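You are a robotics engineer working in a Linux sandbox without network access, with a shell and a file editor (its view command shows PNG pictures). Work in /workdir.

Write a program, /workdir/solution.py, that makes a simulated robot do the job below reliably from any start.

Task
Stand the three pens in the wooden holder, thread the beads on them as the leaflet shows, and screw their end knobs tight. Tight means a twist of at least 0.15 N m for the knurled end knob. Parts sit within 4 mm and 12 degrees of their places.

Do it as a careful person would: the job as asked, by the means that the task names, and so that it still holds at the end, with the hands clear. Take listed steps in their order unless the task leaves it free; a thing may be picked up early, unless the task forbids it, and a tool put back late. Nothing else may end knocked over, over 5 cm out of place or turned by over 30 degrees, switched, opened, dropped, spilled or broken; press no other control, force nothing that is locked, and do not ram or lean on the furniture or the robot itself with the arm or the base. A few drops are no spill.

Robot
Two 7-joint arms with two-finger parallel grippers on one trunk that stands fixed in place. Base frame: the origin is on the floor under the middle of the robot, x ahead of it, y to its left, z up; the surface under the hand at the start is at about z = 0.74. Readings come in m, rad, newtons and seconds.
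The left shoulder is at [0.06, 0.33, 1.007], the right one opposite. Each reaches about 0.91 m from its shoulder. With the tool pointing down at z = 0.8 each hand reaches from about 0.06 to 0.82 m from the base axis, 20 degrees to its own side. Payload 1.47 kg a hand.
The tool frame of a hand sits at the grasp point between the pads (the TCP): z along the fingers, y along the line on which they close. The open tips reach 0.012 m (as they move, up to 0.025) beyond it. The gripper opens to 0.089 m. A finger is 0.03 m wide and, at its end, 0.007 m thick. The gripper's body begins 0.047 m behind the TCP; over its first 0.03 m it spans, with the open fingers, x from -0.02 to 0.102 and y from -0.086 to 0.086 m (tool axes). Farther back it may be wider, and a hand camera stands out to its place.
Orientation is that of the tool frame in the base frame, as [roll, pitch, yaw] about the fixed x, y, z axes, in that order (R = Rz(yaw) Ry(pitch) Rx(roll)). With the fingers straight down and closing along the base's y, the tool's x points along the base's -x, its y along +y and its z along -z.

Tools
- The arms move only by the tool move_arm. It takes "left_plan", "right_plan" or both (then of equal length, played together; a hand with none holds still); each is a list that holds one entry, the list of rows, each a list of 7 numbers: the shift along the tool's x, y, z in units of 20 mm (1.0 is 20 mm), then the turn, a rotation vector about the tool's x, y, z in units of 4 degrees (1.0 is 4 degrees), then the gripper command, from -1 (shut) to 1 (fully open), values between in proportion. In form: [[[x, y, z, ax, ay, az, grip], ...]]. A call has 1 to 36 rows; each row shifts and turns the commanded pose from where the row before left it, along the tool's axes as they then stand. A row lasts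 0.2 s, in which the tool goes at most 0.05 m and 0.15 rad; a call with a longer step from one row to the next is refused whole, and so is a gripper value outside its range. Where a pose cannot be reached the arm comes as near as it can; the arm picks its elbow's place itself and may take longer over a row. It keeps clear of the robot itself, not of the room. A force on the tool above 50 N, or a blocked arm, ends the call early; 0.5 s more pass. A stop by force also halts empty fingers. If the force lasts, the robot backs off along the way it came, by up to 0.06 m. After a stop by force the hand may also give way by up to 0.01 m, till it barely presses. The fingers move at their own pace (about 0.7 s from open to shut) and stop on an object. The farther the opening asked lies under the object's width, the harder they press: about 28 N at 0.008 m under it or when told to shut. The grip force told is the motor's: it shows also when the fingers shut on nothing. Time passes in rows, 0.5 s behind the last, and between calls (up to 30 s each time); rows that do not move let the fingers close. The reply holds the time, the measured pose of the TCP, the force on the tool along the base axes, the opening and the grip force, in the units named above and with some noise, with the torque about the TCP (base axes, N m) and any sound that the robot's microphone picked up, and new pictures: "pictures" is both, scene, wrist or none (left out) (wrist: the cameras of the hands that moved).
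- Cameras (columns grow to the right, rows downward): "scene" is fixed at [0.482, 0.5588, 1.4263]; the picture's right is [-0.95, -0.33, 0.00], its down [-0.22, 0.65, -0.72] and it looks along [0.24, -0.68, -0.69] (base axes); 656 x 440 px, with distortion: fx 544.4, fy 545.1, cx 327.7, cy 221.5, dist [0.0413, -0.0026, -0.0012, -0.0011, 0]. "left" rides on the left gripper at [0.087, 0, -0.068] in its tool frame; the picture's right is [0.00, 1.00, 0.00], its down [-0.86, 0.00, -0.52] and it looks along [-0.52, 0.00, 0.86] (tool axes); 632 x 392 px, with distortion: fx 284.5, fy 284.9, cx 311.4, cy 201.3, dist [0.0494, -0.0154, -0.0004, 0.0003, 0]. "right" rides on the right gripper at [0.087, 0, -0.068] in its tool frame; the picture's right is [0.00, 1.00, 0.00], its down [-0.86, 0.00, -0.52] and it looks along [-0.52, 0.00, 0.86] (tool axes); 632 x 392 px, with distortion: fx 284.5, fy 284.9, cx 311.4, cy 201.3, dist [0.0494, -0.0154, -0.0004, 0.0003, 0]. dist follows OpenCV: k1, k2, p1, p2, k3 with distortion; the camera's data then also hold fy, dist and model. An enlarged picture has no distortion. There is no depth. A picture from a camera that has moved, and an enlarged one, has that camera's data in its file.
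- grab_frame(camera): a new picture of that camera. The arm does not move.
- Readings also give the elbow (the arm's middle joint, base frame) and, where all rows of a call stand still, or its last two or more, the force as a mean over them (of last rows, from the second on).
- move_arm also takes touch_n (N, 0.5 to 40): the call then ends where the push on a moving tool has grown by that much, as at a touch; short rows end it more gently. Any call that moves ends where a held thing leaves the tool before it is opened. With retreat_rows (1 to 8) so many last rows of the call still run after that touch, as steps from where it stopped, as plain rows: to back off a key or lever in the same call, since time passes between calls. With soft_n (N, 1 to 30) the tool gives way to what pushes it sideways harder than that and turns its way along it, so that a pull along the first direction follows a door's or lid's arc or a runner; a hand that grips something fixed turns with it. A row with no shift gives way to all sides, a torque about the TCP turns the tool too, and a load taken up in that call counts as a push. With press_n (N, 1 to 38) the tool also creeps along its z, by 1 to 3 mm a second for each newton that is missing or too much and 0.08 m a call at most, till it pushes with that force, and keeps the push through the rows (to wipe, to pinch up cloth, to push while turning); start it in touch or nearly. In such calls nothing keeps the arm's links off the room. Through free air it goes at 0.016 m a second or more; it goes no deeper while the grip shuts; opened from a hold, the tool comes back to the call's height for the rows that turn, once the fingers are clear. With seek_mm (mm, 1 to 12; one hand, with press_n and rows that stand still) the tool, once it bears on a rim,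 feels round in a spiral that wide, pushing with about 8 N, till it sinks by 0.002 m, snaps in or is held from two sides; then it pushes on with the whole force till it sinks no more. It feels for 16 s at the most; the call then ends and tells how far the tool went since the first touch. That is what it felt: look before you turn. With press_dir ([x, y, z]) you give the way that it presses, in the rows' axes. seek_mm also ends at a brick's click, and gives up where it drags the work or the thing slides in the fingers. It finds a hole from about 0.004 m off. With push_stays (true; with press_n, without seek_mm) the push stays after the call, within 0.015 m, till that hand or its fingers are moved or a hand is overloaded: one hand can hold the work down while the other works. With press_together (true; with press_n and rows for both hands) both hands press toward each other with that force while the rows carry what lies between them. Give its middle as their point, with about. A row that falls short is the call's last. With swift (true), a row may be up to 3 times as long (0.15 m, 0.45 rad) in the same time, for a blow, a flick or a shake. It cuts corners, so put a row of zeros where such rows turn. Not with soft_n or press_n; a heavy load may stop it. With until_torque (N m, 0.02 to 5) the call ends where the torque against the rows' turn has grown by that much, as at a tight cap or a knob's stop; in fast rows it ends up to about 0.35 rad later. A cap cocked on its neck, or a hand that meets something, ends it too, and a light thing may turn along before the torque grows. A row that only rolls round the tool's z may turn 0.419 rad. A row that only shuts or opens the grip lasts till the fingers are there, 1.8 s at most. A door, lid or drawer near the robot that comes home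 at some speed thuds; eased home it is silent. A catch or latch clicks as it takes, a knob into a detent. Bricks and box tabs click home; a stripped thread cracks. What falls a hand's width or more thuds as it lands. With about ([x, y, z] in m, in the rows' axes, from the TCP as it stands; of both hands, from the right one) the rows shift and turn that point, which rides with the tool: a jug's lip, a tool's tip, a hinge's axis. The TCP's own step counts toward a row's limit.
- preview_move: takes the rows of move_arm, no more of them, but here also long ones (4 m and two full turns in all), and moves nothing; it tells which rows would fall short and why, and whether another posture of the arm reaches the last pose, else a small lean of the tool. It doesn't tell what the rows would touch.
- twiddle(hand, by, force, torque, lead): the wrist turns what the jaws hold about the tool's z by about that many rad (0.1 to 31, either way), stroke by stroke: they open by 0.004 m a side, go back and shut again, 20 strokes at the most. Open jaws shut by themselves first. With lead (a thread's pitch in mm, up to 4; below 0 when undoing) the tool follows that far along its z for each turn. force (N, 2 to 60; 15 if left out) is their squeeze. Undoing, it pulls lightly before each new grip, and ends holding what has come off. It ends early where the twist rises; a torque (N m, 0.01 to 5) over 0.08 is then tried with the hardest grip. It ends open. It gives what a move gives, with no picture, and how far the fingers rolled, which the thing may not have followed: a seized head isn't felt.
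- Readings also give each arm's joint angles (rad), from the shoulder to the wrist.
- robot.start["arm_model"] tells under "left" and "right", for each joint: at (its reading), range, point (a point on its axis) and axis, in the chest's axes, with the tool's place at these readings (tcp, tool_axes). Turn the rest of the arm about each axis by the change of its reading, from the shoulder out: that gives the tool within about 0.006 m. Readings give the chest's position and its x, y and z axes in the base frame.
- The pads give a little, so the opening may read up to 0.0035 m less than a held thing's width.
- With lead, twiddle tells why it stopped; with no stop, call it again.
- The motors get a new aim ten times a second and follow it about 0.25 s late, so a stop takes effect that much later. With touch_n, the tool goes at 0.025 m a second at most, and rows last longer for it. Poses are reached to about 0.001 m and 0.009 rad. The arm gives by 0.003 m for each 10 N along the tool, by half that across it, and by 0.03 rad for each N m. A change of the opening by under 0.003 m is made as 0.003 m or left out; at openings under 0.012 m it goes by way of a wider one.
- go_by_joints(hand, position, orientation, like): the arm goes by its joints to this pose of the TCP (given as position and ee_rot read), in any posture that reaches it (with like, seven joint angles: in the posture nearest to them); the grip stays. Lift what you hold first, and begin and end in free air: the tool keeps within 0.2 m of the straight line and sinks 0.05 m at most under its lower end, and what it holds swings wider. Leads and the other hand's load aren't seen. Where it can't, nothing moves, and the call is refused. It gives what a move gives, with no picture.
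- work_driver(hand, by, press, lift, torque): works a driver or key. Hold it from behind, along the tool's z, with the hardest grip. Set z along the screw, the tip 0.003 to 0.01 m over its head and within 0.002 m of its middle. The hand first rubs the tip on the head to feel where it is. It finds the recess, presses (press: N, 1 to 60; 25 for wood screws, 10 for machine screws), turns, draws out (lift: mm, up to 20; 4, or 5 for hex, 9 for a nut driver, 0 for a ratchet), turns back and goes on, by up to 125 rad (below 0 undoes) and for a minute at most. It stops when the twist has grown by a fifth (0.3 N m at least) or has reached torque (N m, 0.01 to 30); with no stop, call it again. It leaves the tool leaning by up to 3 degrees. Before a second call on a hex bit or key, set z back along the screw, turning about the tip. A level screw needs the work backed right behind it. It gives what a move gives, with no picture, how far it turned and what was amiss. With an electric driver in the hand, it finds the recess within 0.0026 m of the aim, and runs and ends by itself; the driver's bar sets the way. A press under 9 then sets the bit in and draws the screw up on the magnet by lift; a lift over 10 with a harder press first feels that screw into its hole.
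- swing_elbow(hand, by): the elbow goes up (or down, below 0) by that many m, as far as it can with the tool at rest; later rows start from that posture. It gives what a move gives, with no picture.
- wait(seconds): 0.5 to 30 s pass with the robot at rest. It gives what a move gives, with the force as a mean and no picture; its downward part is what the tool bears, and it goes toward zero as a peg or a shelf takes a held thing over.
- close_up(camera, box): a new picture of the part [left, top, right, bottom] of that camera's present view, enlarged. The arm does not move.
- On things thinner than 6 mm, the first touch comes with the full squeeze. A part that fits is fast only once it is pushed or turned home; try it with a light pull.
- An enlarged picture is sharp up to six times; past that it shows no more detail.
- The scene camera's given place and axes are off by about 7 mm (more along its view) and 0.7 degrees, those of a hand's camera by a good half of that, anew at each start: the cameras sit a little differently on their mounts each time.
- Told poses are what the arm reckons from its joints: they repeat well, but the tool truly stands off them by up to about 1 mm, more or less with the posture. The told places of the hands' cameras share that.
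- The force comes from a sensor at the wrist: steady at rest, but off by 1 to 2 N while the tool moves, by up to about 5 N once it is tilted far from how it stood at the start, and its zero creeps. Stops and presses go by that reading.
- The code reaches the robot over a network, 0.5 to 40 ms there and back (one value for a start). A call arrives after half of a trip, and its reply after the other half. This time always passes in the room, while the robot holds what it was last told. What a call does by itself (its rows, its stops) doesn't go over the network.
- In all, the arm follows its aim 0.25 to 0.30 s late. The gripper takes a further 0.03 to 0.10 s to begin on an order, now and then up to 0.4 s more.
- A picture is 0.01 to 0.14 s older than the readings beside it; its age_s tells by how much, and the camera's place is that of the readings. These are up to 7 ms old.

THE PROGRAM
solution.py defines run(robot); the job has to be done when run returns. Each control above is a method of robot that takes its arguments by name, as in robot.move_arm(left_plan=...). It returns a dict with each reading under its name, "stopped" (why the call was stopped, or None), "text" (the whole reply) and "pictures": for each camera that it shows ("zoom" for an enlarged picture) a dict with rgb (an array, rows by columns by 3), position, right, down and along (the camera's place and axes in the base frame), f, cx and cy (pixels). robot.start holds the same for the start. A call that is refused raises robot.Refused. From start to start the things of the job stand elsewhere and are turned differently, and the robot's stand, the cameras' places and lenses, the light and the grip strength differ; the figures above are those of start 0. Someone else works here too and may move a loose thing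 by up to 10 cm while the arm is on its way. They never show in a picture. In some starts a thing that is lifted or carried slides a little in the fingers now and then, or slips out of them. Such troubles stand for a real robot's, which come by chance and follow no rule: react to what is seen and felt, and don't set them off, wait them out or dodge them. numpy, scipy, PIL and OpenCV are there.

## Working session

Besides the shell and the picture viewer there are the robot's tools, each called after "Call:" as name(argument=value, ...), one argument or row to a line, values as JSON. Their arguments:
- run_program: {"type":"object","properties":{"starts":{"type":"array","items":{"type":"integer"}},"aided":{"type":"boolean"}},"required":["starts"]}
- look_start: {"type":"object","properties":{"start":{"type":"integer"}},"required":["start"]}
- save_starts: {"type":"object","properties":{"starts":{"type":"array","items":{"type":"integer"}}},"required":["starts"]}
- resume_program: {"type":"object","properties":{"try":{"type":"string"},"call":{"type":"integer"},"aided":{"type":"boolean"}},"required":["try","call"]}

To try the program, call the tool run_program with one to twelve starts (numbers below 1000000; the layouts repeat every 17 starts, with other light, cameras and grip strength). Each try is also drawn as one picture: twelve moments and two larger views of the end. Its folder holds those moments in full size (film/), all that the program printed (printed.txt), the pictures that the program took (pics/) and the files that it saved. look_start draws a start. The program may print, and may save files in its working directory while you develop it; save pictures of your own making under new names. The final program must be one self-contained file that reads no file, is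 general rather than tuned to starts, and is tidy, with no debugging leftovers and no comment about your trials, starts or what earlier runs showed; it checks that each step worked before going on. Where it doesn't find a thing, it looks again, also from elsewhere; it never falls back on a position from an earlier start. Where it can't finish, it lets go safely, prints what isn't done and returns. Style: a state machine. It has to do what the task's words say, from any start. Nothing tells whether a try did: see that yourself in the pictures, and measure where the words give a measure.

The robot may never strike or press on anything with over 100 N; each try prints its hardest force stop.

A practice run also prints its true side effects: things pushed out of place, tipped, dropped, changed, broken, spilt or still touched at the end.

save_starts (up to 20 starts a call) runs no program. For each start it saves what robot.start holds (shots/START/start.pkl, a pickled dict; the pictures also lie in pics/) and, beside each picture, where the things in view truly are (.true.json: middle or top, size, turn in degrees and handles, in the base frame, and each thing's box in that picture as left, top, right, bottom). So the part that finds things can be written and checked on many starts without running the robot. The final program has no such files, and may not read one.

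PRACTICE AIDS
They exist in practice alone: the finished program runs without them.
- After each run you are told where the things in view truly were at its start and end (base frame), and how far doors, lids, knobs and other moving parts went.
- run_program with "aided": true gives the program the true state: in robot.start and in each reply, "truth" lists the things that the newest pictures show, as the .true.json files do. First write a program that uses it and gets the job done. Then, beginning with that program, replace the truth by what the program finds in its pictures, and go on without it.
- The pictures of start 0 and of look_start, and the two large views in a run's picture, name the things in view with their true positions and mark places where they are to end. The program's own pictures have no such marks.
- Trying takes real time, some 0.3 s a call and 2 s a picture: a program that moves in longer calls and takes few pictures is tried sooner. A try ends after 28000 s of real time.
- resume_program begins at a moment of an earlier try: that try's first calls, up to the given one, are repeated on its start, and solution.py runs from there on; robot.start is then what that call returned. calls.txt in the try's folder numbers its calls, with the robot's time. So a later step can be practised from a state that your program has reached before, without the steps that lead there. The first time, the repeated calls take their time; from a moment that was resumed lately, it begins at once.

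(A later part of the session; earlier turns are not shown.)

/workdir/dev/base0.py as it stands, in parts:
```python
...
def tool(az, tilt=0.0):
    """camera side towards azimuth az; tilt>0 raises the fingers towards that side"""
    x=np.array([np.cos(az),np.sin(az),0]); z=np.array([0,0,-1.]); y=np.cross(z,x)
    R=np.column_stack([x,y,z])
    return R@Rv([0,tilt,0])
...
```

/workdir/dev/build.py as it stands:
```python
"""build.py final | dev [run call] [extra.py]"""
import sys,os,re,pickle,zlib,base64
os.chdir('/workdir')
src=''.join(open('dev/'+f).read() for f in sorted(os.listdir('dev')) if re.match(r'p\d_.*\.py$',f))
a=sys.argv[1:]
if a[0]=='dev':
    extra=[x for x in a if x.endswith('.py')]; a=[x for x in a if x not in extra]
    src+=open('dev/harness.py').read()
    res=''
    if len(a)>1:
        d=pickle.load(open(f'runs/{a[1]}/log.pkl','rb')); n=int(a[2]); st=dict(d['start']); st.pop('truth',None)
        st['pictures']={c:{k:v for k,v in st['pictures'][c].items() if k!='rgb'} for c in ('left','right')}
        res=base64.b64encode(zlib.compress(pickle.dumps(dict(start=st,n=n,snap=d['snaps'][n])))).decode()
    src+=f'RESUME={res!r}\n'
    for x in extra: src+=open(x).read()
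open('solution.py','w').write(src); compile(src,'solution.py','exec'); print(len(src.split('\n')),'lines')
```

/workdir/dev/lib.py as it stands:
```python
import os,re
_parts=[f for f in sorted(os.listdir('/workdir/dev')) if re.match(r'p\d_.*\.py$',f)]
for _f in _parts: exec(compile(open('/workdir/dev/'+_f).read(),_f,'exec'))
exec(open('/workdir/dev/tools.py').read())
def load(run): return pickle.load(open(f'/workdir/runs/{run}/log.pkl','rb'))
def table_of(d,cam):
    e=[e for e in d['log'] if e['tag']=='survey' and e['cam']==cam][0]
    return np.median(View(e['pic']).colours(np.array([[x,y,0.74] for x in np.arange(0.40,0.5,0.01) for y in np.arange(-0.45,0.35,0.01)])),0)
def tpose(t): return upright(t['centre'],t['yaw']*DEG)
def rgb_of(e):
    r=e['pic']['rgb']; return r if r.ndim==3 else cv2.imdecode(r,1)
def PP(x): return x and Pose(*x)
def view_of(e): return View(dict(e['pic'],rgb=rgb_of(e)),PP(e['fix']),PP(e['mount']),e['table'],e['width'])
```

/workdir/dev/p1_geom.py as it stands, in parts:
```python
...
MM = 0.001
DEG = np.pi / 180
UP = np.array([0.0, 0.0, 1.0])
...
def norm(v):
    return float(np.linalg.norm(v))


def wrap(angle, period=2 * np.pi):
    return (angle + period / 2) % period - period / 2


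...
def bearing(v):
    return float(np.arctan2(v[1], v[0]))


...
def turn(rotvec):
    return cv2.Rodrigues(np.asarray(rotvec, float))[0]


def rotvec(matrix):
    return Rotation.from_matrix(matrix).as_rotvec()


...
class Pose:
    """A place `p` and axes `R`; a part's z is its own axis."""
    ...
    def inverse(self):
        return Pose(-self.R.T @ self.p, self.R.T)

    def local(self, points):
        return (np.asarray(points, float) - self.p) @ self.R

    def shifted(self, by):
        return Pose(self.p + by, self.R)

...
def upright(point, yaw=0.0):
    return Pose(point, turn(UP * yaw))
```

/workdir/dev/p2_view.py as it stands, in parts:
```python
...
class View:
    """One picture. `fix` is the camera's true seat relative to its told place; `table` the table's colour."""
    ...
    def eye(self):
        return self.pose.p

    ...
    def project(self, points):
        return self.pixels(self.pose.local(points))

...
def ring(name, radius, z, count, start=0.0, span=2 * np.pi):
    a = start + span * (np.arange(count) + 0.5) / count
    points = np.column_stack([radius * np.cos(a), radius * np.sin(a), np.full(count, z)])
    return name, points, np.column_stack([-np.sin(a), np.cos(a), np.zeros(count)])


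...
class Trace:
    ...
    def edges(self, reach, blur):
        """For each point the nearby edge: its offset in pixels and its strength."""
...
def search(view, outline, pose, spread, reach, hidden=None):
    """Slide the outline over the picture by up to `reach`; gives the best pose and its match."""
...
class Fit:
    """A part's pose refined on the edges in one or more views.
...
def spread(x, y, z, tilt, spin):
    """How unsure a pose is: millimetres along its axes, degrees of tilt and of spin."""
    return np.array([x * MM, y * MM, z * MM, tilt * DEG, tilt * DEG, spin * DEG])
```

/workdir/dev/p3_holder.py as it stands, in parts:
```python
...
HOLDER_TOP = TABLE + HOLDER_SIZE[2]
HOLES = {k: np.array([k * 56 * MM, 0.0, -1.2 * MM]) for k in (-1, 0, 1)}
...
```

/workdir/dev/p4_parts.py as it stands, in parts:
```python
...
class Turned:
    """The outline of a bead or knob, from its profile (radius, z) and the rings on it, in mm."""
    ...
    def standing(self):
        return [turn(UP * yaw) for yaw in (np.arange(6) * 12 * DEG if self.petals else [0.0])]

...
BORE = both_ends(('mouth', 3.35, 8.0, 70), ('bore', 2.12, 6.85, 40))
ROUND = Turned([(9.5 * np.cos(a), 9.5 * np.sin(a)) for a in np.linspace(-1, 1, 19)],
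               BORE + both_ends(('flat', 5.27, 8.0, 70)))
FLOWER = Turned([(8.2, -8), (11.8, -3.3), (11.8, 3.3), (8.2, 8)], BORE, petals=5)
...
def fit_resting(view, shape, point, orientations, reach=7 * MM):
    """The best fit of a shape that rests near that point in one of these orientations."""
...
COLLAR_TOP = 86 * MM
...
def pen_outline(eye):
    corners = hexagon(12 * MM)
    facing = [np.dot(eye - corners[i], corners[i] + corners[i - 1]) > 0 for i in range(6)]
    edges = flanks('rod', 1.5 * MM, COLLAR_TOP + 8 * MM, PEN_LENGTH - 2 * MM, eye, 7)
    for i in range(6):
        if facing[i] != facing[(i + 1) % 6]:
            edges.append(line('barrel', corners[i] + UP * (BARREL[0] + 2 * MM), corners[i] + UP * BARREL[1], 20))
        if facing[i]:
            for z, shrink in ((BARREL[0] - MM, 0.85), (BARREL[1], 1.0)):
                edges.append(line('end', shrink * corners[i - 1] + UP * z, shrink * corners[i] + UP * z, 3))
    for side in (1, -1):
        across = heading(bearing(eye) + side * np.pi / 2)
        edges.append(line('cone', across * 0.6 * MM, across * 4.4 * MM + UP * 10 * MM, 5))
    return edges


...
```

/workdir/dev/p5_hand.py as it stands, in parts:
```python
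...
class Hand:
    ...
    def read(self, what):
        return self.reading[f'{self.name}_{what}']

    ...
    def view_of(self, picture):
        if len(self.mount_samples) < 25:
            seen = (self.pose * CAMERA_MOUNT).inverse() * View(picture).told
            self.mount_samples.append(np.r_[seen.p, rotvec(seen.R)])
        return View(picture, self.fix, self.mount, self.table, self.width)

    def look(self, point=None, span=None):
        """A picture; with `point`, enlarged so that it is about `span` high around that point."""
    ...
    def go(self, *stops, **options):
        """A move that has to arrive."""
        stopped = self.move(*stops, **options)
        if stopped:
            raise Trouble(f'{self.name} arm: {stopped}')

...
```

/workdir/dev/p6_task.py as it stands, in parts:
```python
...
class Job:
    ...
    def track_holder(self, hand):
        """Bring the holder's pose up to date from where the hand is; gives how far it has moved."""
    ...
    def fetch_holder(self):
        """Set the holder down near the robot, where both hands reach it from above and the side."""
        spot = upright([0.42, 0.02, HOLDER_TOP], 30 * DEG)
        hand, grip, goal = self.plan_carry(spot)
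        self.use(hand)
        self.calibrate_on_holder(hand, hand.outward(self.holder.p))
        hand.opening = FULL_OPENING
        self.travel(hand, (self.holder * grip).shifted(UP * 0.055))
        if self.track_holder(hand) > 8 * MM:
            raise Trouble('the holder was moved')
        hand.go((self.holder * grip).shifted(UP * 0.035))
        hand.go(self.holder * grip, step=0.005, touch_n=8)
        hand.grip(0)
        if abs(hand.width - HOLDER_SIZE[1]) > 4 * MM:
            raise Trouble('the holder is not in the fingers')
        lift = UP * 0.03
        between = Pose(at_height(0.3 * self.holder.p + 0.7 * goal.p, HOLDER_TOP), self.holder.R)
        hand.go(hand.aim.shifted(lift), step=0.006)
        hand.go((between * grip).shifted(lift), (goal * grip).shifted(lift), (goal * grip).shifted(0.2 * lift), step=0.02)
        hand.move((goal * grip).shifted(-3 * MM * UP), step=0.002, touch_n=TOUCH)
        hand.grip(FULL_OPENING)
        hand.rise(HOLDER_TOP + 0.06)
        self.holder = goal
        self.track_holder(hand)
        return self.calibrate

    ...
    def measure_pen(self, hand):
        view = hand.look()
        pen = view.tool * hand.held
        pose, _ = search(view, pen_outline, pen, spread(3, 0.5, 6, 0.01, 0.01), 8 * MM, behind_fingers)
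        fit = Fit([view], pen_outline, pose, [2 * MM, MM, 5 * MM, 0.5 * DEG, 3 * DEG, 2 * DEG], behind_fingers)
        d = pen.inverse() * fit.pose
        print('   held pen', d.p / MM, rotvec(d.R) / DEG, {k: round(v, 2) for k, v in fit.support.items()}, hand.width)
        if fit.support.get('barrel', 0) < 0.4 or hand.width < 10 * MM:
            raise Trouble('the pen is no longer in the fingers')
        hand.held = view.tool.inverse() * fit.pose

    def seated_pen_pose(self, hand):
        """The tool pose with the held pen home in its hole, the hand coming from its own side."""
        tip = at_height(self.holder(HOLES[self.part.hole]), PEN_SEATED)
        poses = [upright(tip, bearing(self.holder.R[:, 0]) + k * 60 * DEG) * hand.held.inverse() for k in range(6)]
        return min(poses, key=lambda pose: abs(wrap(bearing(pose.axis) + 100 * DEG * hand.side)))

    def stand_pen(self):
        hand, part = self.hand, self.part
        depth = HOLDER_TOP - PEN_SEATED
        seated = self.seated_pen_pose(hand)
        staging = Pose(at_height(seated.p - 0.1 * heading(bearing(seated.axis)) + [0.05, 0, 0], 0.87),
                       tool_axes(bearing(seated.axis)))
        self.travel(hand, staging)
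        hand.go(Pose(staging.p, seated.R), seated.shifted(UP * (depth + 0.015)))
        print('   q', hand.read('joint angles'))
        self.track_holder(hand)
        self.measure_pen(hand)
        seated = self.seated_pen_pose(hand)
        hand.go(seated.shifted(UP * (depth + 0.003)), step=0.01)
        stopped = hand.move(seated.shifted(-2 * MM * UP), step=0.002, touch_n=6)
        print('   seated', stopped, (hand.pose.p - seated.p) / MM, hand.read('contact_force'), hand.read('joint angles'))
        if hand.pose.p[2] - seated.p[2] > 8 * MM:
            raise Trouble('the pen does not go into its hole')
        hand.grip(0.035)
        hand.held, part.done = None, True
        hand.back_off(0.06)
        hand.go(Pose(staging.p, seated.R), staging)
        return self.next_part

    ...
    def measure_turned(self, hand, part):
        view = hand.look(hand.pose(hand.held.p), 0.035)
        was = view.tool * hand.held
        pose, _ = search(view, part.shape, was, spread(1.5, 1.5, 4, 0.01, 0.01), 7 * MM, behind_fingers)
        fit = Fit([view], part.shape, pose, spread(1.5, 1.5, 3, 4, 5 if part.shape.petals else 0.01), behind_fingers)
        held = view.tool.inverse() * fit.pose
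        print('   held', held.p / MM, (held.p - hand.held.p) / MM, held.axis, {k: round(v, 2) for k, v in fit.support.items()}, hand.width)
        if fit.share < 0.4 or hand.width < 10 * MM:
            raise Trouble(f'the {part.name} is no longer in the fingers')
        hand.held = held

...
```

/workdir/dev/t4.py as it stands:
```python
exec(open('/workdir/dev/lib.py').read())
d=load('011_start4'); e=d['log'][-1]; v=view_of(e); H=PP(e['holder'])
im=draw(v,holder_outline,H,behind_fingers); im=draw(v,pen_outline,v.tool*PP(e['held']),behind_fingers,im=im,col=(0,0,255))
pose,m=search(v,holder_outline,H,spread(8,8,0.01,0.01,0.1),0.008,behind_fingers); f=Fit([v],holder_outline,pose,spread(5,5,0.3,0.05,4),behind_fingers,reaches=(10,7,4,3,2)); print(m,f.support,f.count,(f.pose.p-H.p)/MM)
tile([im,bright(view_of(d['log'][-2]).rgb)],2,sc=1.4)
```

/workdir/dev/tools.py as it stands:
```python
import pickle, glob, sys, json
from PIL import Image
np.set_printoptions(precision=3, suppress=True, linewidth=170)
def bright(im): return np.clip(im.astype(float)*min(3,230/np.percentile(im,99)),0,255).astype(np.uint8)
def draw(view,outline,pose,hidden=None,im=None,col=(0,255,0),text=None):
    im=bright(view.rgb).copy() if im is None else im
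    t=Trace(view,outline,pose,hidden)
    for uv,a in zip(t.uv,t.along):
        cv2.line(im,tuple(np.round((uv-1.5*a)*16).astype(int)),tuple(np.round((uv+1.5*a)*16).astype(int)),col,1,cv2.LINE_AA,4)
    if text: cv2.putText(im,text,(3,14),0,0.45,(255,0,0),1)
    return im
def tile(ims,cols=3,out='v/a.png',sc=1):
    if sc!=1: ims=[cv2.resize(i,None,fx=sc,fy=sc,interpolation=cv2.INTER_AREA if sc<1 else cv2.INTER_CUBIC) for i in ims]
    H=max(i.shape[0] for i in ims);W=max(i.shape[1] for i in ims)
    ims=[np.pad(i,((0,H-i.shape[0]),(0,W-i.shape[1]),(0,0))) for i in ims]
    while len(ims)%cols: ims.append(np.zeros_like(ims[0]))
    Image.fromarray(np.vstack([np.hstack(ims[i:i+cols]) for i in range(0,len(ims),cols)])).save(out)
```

View /workdir/v/a.png

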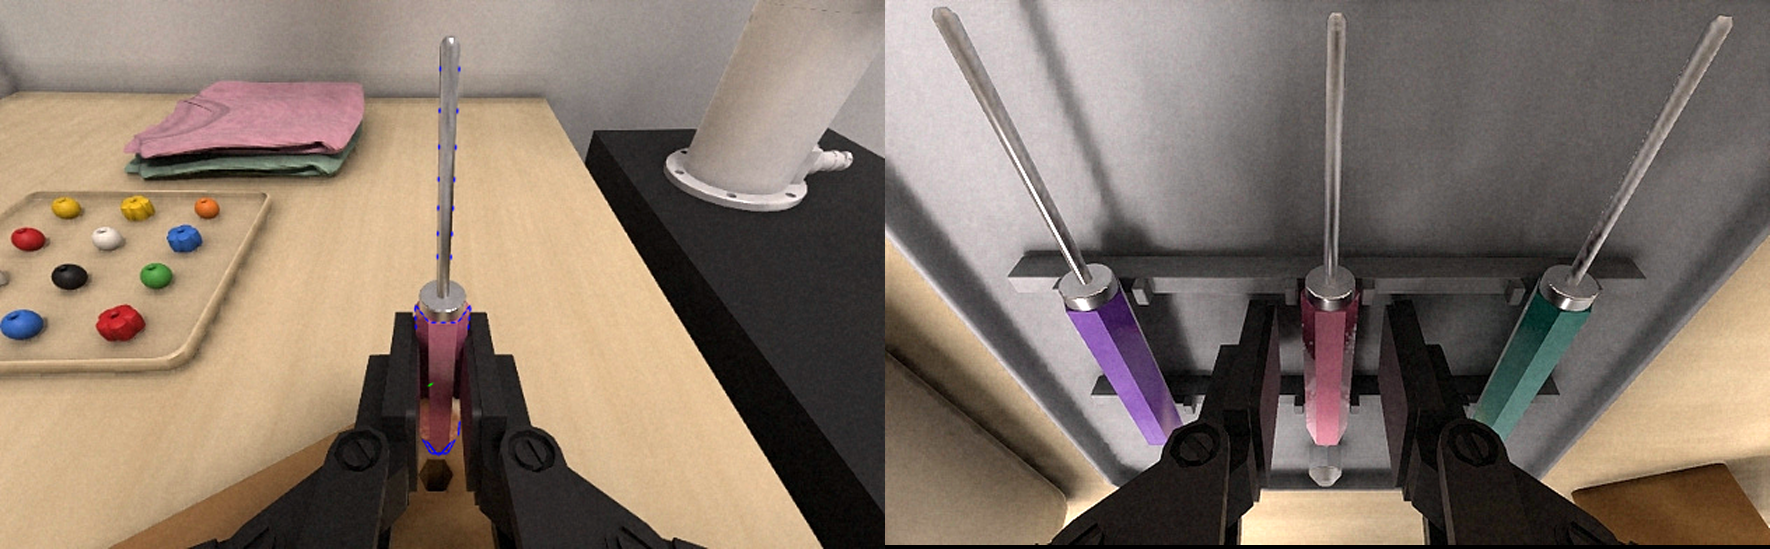

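```bash
cd /workdir; python - <<'EOF'
s=open('dev/p6_task.py').read()
s=s.replace("spot = upright([0.42, 0.02, HOLDER_TOP], 30 * DEG)","spot = upright([0.42, 0.02, HOLDER_TOP], 22 * DEG)")
s=s.replace('''        hand.go(Pose(staging.p, seated.R), seated.shifted(UP * (depth + 0.015)))
        print('   q', hand.read('joint angles'))
        self.track_holder(hand)
        self.measure_pen(hand)
''','''        hand.go(staging * Pose([0, 0, 0], turn([0, 45 * DEG, 0])))
        print('   holder moved', self.track_holder(hand) / MM)
        seated = self.seated_pen_pose(hand)
        hand.go(Pose(staging.p, seated.R), seated.shifted(UP * (depth + 0.018)))
        print('   q', hand.read('joint angles'))
        self.measure_pen(hand)
        hole = self.holder * Pose(HOLES[part.hole])
        fit = Fit([hand.look(hole.p, 0.06)], hole_outline, hole, spread(2, 2, 0.1, 0.01, 1), behind_fingers)
        print('   hole', (fit.pose.p - hole.p) / MM, fit.share, fit.count)
''')
s=s.replace("if fit.support.get('barrel', 0) < 0.4 or hand.width < 10 * MM:","if fit.share < 0.4 or hand.width < 10 * MM:")
open('dev/p6_task.py','w').write(s)
s=open('dev/p4_parts.py').read()
s=s.replace('''    for side in (1, -1):
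        across''','''    if eye[2] > COLLAR_TOP + 10 * MM:
        edges.append(ring('collar', 5.75 * MM, COLLAR_TOP, 12))
    for side in (1, -1):
        across''')
open('dev/p4_parts.py','w').write(s)
EOF
cat >> dev/t4.py <<'EOF'
ims=[]
for e,P in ((d['log'][-1],None),(d['log'][-2],1)):
    v=view_of(e); P=PP(e['pose']) if P else v.tool*PP(e['held'])
    for r in (5.5,5.75,6.0,6.25):
        o=lambda eye:[x for x in pen_outline(eye) if x[0]!='collar']+[ring('collar',r*MM,COLLAR_TOP,12)]
        f=Fit([v],o,P,[2*MM,MM,5*MM,0.5*DEG,3*DEG,2*DEG],behind_fingers); x=P.inverse()*f.pose; print(r,x.p/MM,rotvec(x.R)/DEG,{k:round(a,2) for k,a in f.support.items()})
EOF
python dev/t4.py
```

```text
0.0 {'side': 0.9999973182184183} 1 [ 0.03  -0.052  0.   ]
5.5 [-0.144 -0.02  -0.037] [0.056 0.524 0.112] {'rod': 0.99, 'barrel': 0.71, 'collar': 0.92, 'cone': 0.83, 'end': 0.56}
5.75 [-0.586  0.052 -1.178] [0.072 0.119 0.008] {'rod': 0.97, 'barrel': 0.7, 'collar': 0.91, 'cone': 0.82, 'end': 0.57}
6.0 [-0.766  0.09  -1.85 ] [ 0.068 -0.195 -0.135] {'rod': 0.94, 'barrel': 0.59, 'collar': 0.78, 'cone': 0.82, 'end': 0.56}
6.25 [-0.376  0.123 -0.809] [ 0.099 -0.111 -0.01 ] {'rod': 0.96, 'barrel': 0.56, 'collar': 0.39, 'cone': 0.81, 'end': 0.5}
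5.5 [ 0.151  0.143 -1.341] [-0.032 -0.559 -0.321] {'rod': 0.9, 'barrel': 0.96, 'collar': 0.79, 'cone': 0.43, 'end': 0.78}
5.75 [-0.043  0.123 -1.334] [-0.034  0.075 -0.161] {'rod': 0.86, 'barrel': 0.96, 'collar': 0.95, 'cone': 0.4, 'end': 0.66}
6.0 [-0.12   0.148 -2.046] [-0.033 -0.445 -0.156] {'rod': 0.89, 'barrel': 0.95, 'collar': 0.84, 'cone': 0.39, 'end': 0.67}
6.25 [ 0.19   0.135 -1.009] [-0.032 -0.275 -0.1  ] {'rod': 0.88, 'barrel': 0.96, 'collar': 0.42, 'cone': 0.44, 'end': 0.76}
```

```bash
cd /workdir; sed -i "s/ring('collar', 5.75/ring('collar', 5.6/" dev/p4_parts.py; python dev/build.py dev 011_start4 57; tail -4 runs/011_start4/calls.txt | cut -c1-150
```

```text
1364 lines
57 100.7 s move_arm
58 104.4 s move_arm
59 108.4 s move_arm
60 108.4 s grab_frame
```

Call:
resume_program(
  try="011_start4",
  call=57,
  aided=true,
)

```text
start 4: the program ran to its end; ended at 317 s after 149 calls; force stops 0; side effects: beading white flower is still touched; picture: runs/012_start4/film.png
truly, at the start (base frame, m): wooden pen holder middle [0.662, 0.021, 0.761], turned 88.0 degrees; pink bead pen middle [0.65, 0.226, 0.758], turned -2.0 degrees; white round bead middle [0.637, -0.208, 0.752], turned -89.0 degrees; red flower bead middle [0.575, -0.118, 0.752], turned -89.0 degrees; yellow round bead middle [0.697, -0.253, 0.752], turned -89.0 degrees; teal bead pen middle [0.648, 0.17, 0.758], turned -2.0 degrees; orange round bead middle [0.577, -0.255, 0.752], turned -89.0 degrees; white flower bead middle [0.696, -0.162, 0.752], turned -89.0 degrees; blue round bead middle [0.635, -0.116, 0.752], turned -89.0 degrees; purple bead pen middle [0.652, 0.282, 0.758], turned -2.0 degrees; green round bead middle [0.576, -0.163, 0.752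], turned -89.0 degrees; yellow flower bead middle [0.637, -0.255, 0.752], turned -89.0 degrees; pink round bead middle [0.695, -0.115, 0.752], turned -89.0 degrees; knurled end knob middle [0.55, 0.286, 0.752], turned 88.0 degrees; knurled end knob middle [0.548, 0.23, 0.752], turned 88.0 degrees; knurled end knob middle [0.546, 0.174, 0.752], turned 88.0 degrees
truly, at the end (base frame, m): wooden pen holder middle [0.42, 0.017, 0.761], turned 31.0 degrees; pink bead pen middle [0.372, -0.01, 0.816], turned -89.0 degrees; white round bead middle [0.372, -0.009, 0.84], turned -64.0 degrees; red flower bead middle [0.372, -0.009, 0.856], turned -66.0 degrees; yellow round bead middle [0.697, -0.253, 0.752], turned -89.0 degrees; teal bead pen middle [0.42, 0.017, 0.816], turned -89.0 degrees; orange round bead middle [0.42, 0.016, 0.84], turned -63.0 degrees; white flower bead middle [0.422, 0.017, 0.894], turned -60.0 degrees; blue round bead middle [0.635, -0.116, 0.752], turned -89.0 degrees; purple bead pen middle [0.468, 0.047, 0.816], turned -89.0 degrees; green round bead middle [0.468, 0.048, 0.84], turned -68.0 degrees; yellow flower bead middle [0.637, -0.255, 0.752], turned -89.0 degrees; pink round bead middle [0.695, -0.115, 0.752], turned -89.0 degrees; knurled end knob middle [0.55, 0.286, 0.752], turned 88.0 degrees; knurled end knob middle [0.548, 0.23, 0.752], turned 88.0 degrees; knurled end knob middle [0.546, 0.174, 0.752], turned 88.0 degrees
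ed red flower bead t=276
   part [-0.31  -0.266  0.163] [ 0.574 -0.118  0.752] {'rim': 0.4, 'mouth': 0.88, 'bore': 0.95}
   part [-0.828  0.294 -0.464] [ 0.573 -0.117  0.751] {'rim': 0.5, 'mouth': 0.79}
== 181 thread_bead red flower bead t=284
   holder moved 0.46323938457898395
   rod [-0.464  2.867 -0.003] 0.74 {'top': 0.65, 'rod': 0.99, 'edge': 0.86}
   held [-0.072 -0.408 18.784] [ 0.677 -0.408 -0.541] [ 0.041 -0.017 -0.999] {'rim': 0.62, 'mouth': 0.72} 0.0228
   miss [ 0.258 -0.139  3.242]
   on None [-0.142 -0.039 -7.258] [-0.2, 0.1, 0.0]
   home None [-0.642 -0.739  0.542] [-0.4, -0.6, 0.1]
== 190 find_part white flower bead t=297
   candidate [ 0.694 -0.16   0.752] {'rim': 0.73, 'mouth': 0.93, 'bore': 0.99} [0.41, 0.83]
== 193 pick_turned white flower bead t=301
   part [-0.243 -0.247  2.045] [ 0.695 -0.161  0.752] {'rim': 0.39, 'mouth': 0.79, 'bore': 0.99}
   part [-0.786 -0.01  -0.679] [ 0.694 -0.161  0.751] {'rim': 0.44, 'mouth': 0.76}
== 200 thread_bead white flower bead t=309
   holder moved 0.34319399674292983
   rod [-0.432 -0.957  0.006] 0.91 {'top': 0.65, 'rod': 0.9, 'edge': 1.0}
   held [-1.382 -0.6   19.007] [-1.046 -0.6    0.694] [ 0.039  0.004 -0.999] {'rim': 0.49, 'mouth': 0.76} 0.0221
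   miss [0.535 0.293 2.646]
   [call 206 move_arm stopped: stopped in row 6 (right hand): the force on the tool changed by as much as was asked; the commanded pose now lies on the row's line, as far along as the tool got]
   on stopped in row 6 (right hand): the force on the tool changed by as much as was asked; the commanded pose now lies on the row's line, as far along as the tool got [ 0.835  0.093 -0.954] [-0.1, 0.1, 0.3]
Traceback (most recent call last):
  File "solution.py", line 1358, in run
    try: job.run(state and getattr(job,state.__name__))
         ~~~~~~~^^^^^^^^^^^^^^^^^^^^^^^^^^^^^^^^^^^^^^^
  File "solution.py", line 883, in run
    state = state()
  File "solution.py", line 1354, in g
    rec.snaps[rec.n]=_snap(job,f); print('== %d %s %s t=%.0f'%(rec.n,name,job.part.name if job.part else '',job.hand.reading['clock'])); return f()
                                                                                                                                                ~^^
  File "solution.py", line 1263, in thread_bead
    raise Trouble('the bead does not go onto the rod')
<run_path>.Trouble: the bead does not go onto the rod

margins {'left': (0.05, 'q7', 66, 'stand_pen'), 'right': (0.72, 'q4', 112, 'find_part/use/park/travel')}
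```

```bash
cd /workdir; sed 's/stopped in row.*got\b/TOUCH/; s/the force on the tool.*got/TOUCH/' runs/012_start4/printed.txt | head -62 | cut -c1-190; cat > dev/t4.py <<'EOF'
exec(open('/workdir/dev/lib.py').read())
d=load('012_start4'); ims=[]
for e in d['log']:
    if 'see_rod' in e['tag'] and len(ims)<3: ims.append(bright(rgb_of(e)))
L=[e for e in d['log'] if 'measure_turned' in e['tag']]
for e in (L[0],L[3],L[4]):
    v=view_of(e); S=FLOWER if 'flower' in e['part'] else ROUND; was=v.tool*PP(e['held'])
    pose,_=search(v,S,was,spread(1.5,1.5,4,0.01,0.01),7*MM,behind_fingers)
    f=Fit([v],S,pose,spread(1.5,1.5,3,4,5 if S.petals else 0.01),behind_fingers); ims.append(draw(v,S,f.pose,behind_fingers))
tile(ims,3,sc=1)
EOF
python dev/t4.py
```

```text
== 58 stand_pen pink pen t=102
   holder moved 0.164633426820604
   q [-0.079, 0.271, 0.4, 2.573, 1.782, 1.192, -2.85]
   held pen [ 0.562 -0.131 -0.312] [-0.027 -0.103  0.157] {'end': 0.43, 'collar': 0.92, 'rod': 0.98, 'cone': 0.86, 'barrel': 0.7} 0.0137
   hole [0.133 0.305 0.009] 0.9693188569873902 24
   seated None [ 0.124 -0.542 -0.149] [0.2, -0.2, 0.6] [-0.096, 0.492, 0.4, 2.501, 1.775, 1.157, -3.002]
== 69 find_part teal pen t=123
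== 72 pick_pen teal pen t=127
   pen [ 0.735 -0.034  1.063] {'end': 0.73, 'collar': 0.66, 'rod': 0.9, 'cone': 0.55, 'barrel': 0.99}
   pen [-1.046 -0.122  0.355] {'end': 0.77, 'collar': 0.74, 'rod': 0.89, 'cone': 0.55, 'barrel': 0.96}
== 79 stand_pen teal pen t=136
   holder moved 3.247799636631729
   q [-0.527, 0.433, 0.756, 2.456, 1.585, 1.044, -2.791]
   held pen [-0.529 -0.036  0.05 ] [0.023 0.836 0.078] {'end': 0.63, 'collar': 0.92, 'rod': 0.95, 'cone': 0.34, 'barrel': 0.71} 0.0137
   hole [-0.289  0.143  0.011] 0.9483758607334183 24
   [call 87 move_arm stopped: TOUCH]
   seated TOUCH [-0.075  0.032 -0.889] [0.4, -1.1, -1.4] [-0.461, 0.628, 0.675, 2.389, 1.564, 0.972, -2.915]
== 90 find_part purple pen t=158
== 93 pick_pen purple pen t=162
   pen [ 0.105 -0.975  1.313] {'end': 0.81, 'collar': 0.76, 'rod': 0.93, 'cone': 0.67, 'barrel': 0.98}
   pen [-0.071  0.214  0.447] {'end': 0.7, 'collar': 0.78, 'rod': 0.88, 'cone': 0.52, 'barrel': 0.95}
== 100 stand_pen purple pen t=171
   holder moved 0.7379941572358533
   q [-0.983, 0.894, 1.182, 2.351, 1.096, 0.635, -2.552]
   held pen [0.454 0.015 0.317] [0.035 0.081 0.179] {'end': 0.63, 'collar': 0.89, 'rod': 0.83, 'cone': 0.57, 'barrel': 0.7} 0.0137
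   hole [-0.144  0.465  0.009] 0.9682623911001912 24
   seated None [ 0.148  0.508 -0.648] [0.8, -0.4, 0.4] [-0.895, 1.03, 1.058, 2.292, 1.056, 0.599, -2.646]
== 111 find_part white round bead t=192
   candidate [ 0.694 -0.16   0.752] {'rim': 0.16, 'mouth': 0.92, 'flat': 0.05, 'bore': 0.98} [0.43, 0.83]
   candidate [ 0.78  -0.152  0.752] {'rim': 0.16, 'mouth': 0.15, 'flat': 0.27, 'bore': 0.19} [0.18, 0.21]
   candidate [ 0.636 -0.208  0.752] {'rim': 0.92, 'mouth': 0.84, 'flat': 0.81, 'bore': 0.93} [0.89, 0.54]
== 117 pick_turned white round bead t=198
   part [ 0.453  0.333 -0.645] [ 0.637 -0.208  0.753] {'rim': 0.92, 'mouth': 0.77, 'flat': 0.92, 'bore': 0.98}
   part [-0.058  0.173  0.076] [ 0.637 -0.208  0.753] {'rim': 0.95, 'mouth': 0.83, 'flat': 0.9}
== 124 thread_bead white round bead t=207
   holder moved 1.240702261122495
   rod [ 0.534  2.856 -0.003] 0.84 {'top': 0.69, 'rod': 0.99, 'edge': 0.97}
   held [ 0.043 -0.184 17.81 ] [ 0.169 -0.184  0.055] [-0.002  0.001 -1.   ] {'rim': 0.81, 'mouth': 0.75, 'flat': 0.86} 0.0187
   miss [-0.584 -0.264  2.693]
   on None [-0.484 -0.164 -7.107] [0.0, -0.1, 0.0]
   home None [-0.084 -0.664  0.493] [0.0, -0.2, 0.0]
== 133 find_part orange round bead t=221
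   candidate [ 0.58  -0.254  0.752] {'rim': 0.94, 'mouth': 0.99, 'flat': 0.85, 'bore': 0.96} [0.94, 0.55]
== 136 pick_turned orange round bead t=225
   part [0.108 0.12  0.029] [ 0.577 -0.255  0.753] {'rim': 0.89, 'mouth': 0.89, 'flat': 0.73, 'bore': 0.98}
   part [-0.807 -0.126 -0.668] [ 0.577 -0.255  0.752] {'rim': 0.9, 'mouth': 0.82, 'flat': 0.79}
== 143 thread_bead orange round bead t=233
   holder moved 0.40597988110069316
   rod [-0.155 -0.572  0.005] 0.93 {'top': 0.69, 'rod': 0.89, 'edge': 1.0}
   held [ 0.735 -0.186 18.848] [ 0.776 -0.186 -0.672] [ 0.001  0.003 -1.   ] {'rim': 0.92, 'mouth': 0.85, 'flat': 0.93} 0.0192
   miss [-0.232 -0.184  3.447]
   on None [ 0.068 -0.284 -5.953] [-0.1, -0.1, -0.2]
   home None [ 0.368 -0.384  1.147] [0.1, -0.2, -0.1]
== 152 find_part green round bead t=247
   candidate [ 0.576 -0.164  0.752] {'rim': 0.96, 'mouth': 0.99, 'flat': 0.99, 'bore': 0.94} [0.97, 0.6]
== 155 pick_turned green round bead t=251
   part [0.43  0.046 0.662] [ 0.576 -0.163  0.753] {'rim': 0.89, 'mouth': 0.87, 'flat': 0.74, 'bore': 0.98}
   part [-0.47   0.175 -0.51 ] [ 0.575 -0.163  0.752] {'rim': 0.89, 'mouth': 0.8, 'flat': 0.79}
== 162 thread_bead green round bead t=259
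   holder moved 0.15115214726701964
   rod [ 0.037 -0.135  0.006] 0.86 {'top': 0.65, 'rod': 0.9, 'edge': 0.98}
   held [ 0.32  -0.179 18.466] [ 0.555 -0.179 -0.549] [ 0.001 -0.005 -1.   ] {'rim': 0.95, 'mouth': 0.88, 'flat': 0.79} 0.0187
```

View /workdir/v/a.png

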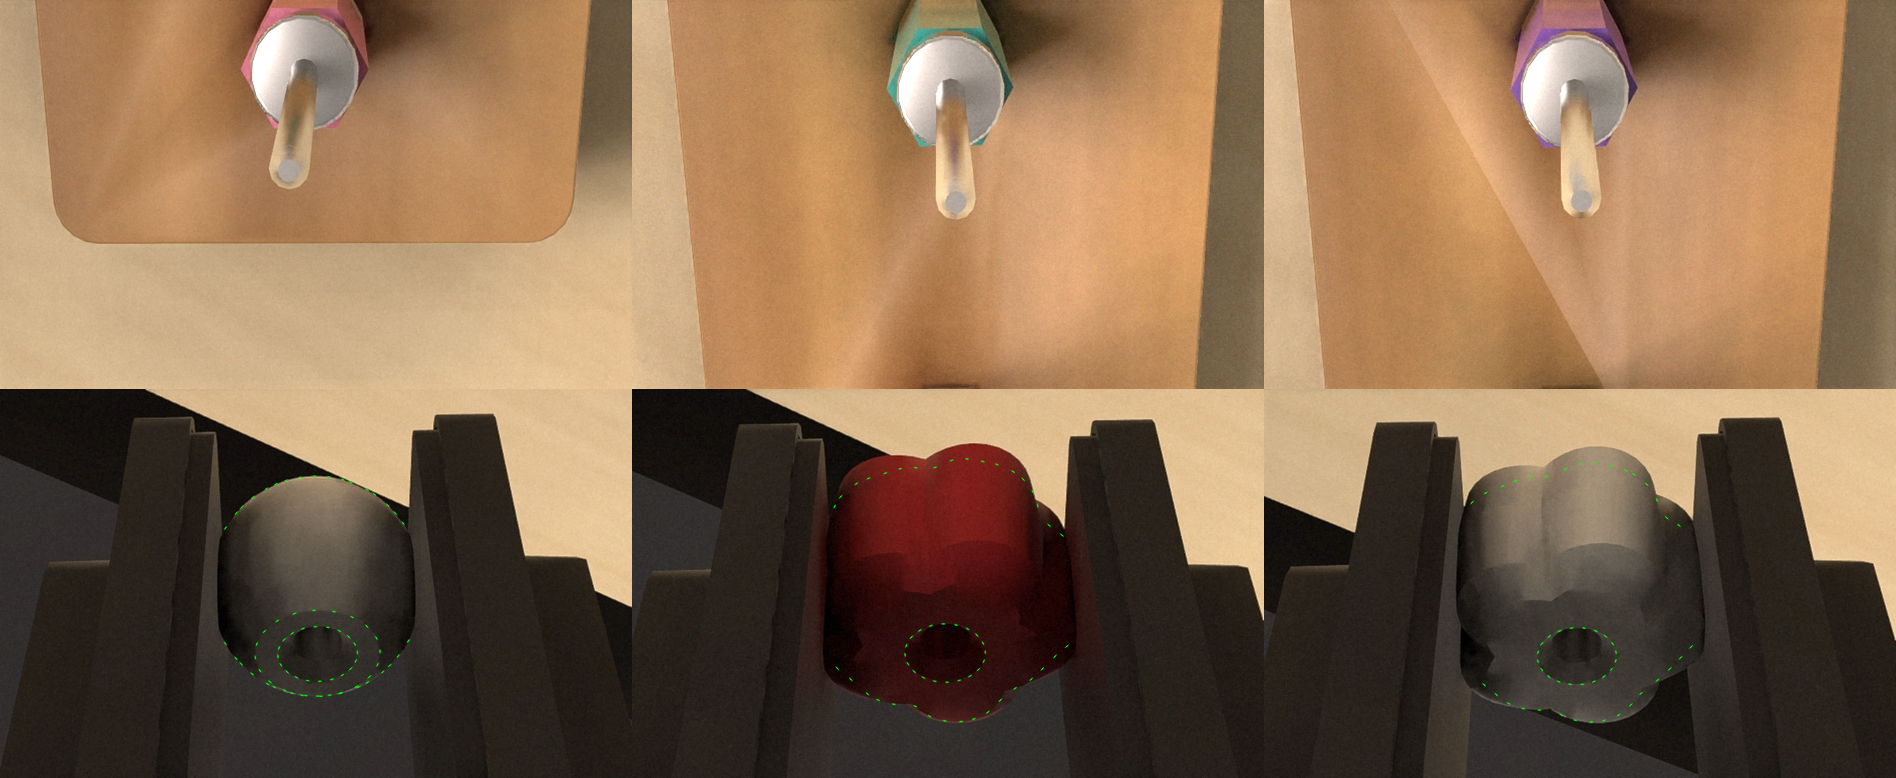

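```bash
cd /workdir; cat > dev/t5.py <<'EOF'
exec(open('/workdir/dev/lib.py').read())
from scipy.optimize import minimize
FIX=pickle.load(open('dev/fix.pkl','rb'))
D=[]
for run in ('010_start0','010_start46'):
  d=load(run)
  for e in d['log']:
    if 'flower' in e['tag']:
        v=View(e['pic'],Pose(*FIX[run,e['cam']]),table=table_of(d,e['cam']),opening=0.04)
        t=min([t for t in e['truth'] if e['tag'] in t['name']],key=lambda t:norm(v.project(t['centre'])-v.size/2))
        D.append((v,fit_resting(v,FLOWER,np.array(t['centre']),FLOWER.standing()).pose))
d=load('012_start4')
for e in d['log']:
    if 'flower' in e['part'] and ('refit' in e['tag'] or 'measure_t' in e['tag']):
        v=view_of(e); P=v.tool*PP(e['held']) if 'measure' in e['tag'] else PP(e['pose'])
        D.append((v,fit_resting(v,FLOWER,P.p,[upright([0,0,0],bearing(P.R[:,0])).R]).pose))
def mk(x):
    S=Turned([(1,0),(1,1)],BORE,5)
    a=np.arange(180)*2*DEG; b=wrap(a,72*DEG)
    c,rp=x[0],x[1]   # petal circle centre, radius
    r=c*np.cos(b)+np.sqrt(np.maximum(rp**2-(c*np.sin(b))**2,0))
    zs=np.r_[-8,np.linspace(-x[2],x[2],9),8]; sc=np.r_[x[3]/12,np.ones(9),x[3]/12]
    S.surface=np.stack([sc[:,None]*r*np.cos(a),sc[:,None]*r*np.sin(a),zs[:,None]+0*a],-1).reshape(-1,3)*MM
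    return S
def fit(v,S,p): return Fit([v],S,p,spread(2,2,2,0.3,5),behind_fingers,reaches=(9,5,3,2))
def cost(x):
    S=mk(x); return np.mean([1-fit(v,S,p).share for v,p in D])
best=None
for x0 in ([6,5.7,5,8],[5.5,6.2,4.5,9],[6.5,5.2,5.5,7]):
    x0=np.array(x0,float); r=minimize(cost,x0,method='Nelder-Mead',options=dict(maxfev=120,initial_simplex=np.vstack([x0,x0+0.25*np.eye(4)]))); print(r.x,r.fun)
    if best is None or r.fun<best.fun: best=r
S=mk(best.x); ims=[]
for v,p in D:
    f=fit(v,S,p); print({str(k):round(x,2) for k,x in f.support.items()},f.pose.p/MM,v.tool.local(f.pose.p)/MM)
    c=v.project(f.pose.p).astype(int); ims.append(draw(v,S,f.pose,behind_fingers)[max(c[1]-170,0):c[1]+170,c[0]-170:c[0]+170])
tile(ims[2:],4,sc=1.3)
EOF
time python dev/t5.py
```

```text
[5.735 5.403 5.83  8.158] 0.21735206954396774
[5.872 5.663 4.507 8.861] 0.3315880928163653
[5.712 5.414 5.818 7.187] 0.21883288250437838
{'rim': 0.69, 'mouth': 0.98, 'bore': 0.99} [ 635.02  -163.92   752.011] [38.211 -1.239 88.529]
{'rim': 0.66, 'mouth': 0.8, 'bore': 0.98} [ 751.123 -219.884  753.022] [38.285 -1.534 88.4  ]
{'rim': 0.67, 'mouth': 0.99, 'bore': 1.0} [ 642.213 -230.629  752.529] [38.786 -1.374 88.804]
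{'rim': 0.71, 'mouth': 0.86, 'bore': 1.0} [ 765.643 -267.392  753.136] [39.588 -2.428 88.2  ]
{'rim': 0.65, 'mouth': 0.91, 'bore': 0.98} [ 574.85  -117.379  752.994] [ 0.854  0.588 46.623]
{'rim': 0.7, 'mouth': 0.83} [ 575.031 -117.068  752.823] [ 1.551 -0.349 17.094]
{'rim': 0.78, 'mouth': 0.57} [319.544 -40.262 920.713] [ 1.489 -0.447 17.681]
{'rim': 0.8, 'mouth': 0.81, 'bore': 0.98} [ 695.888 -160.955  752.936] [ 1.079 -0.209 45.226]
{'rim': 0.73, 'mouth': 0.76} [ 696.05  -160.878  752.802] [ 1.258  0.087 17.082]
{'rim': 0.86, 'mouth': 0.74} [367.284 -12.614 920.268] [ 1.269 -0.576 16.934]
real	0m28.823s
user	0m28.663s
sys	0m0.310s
```

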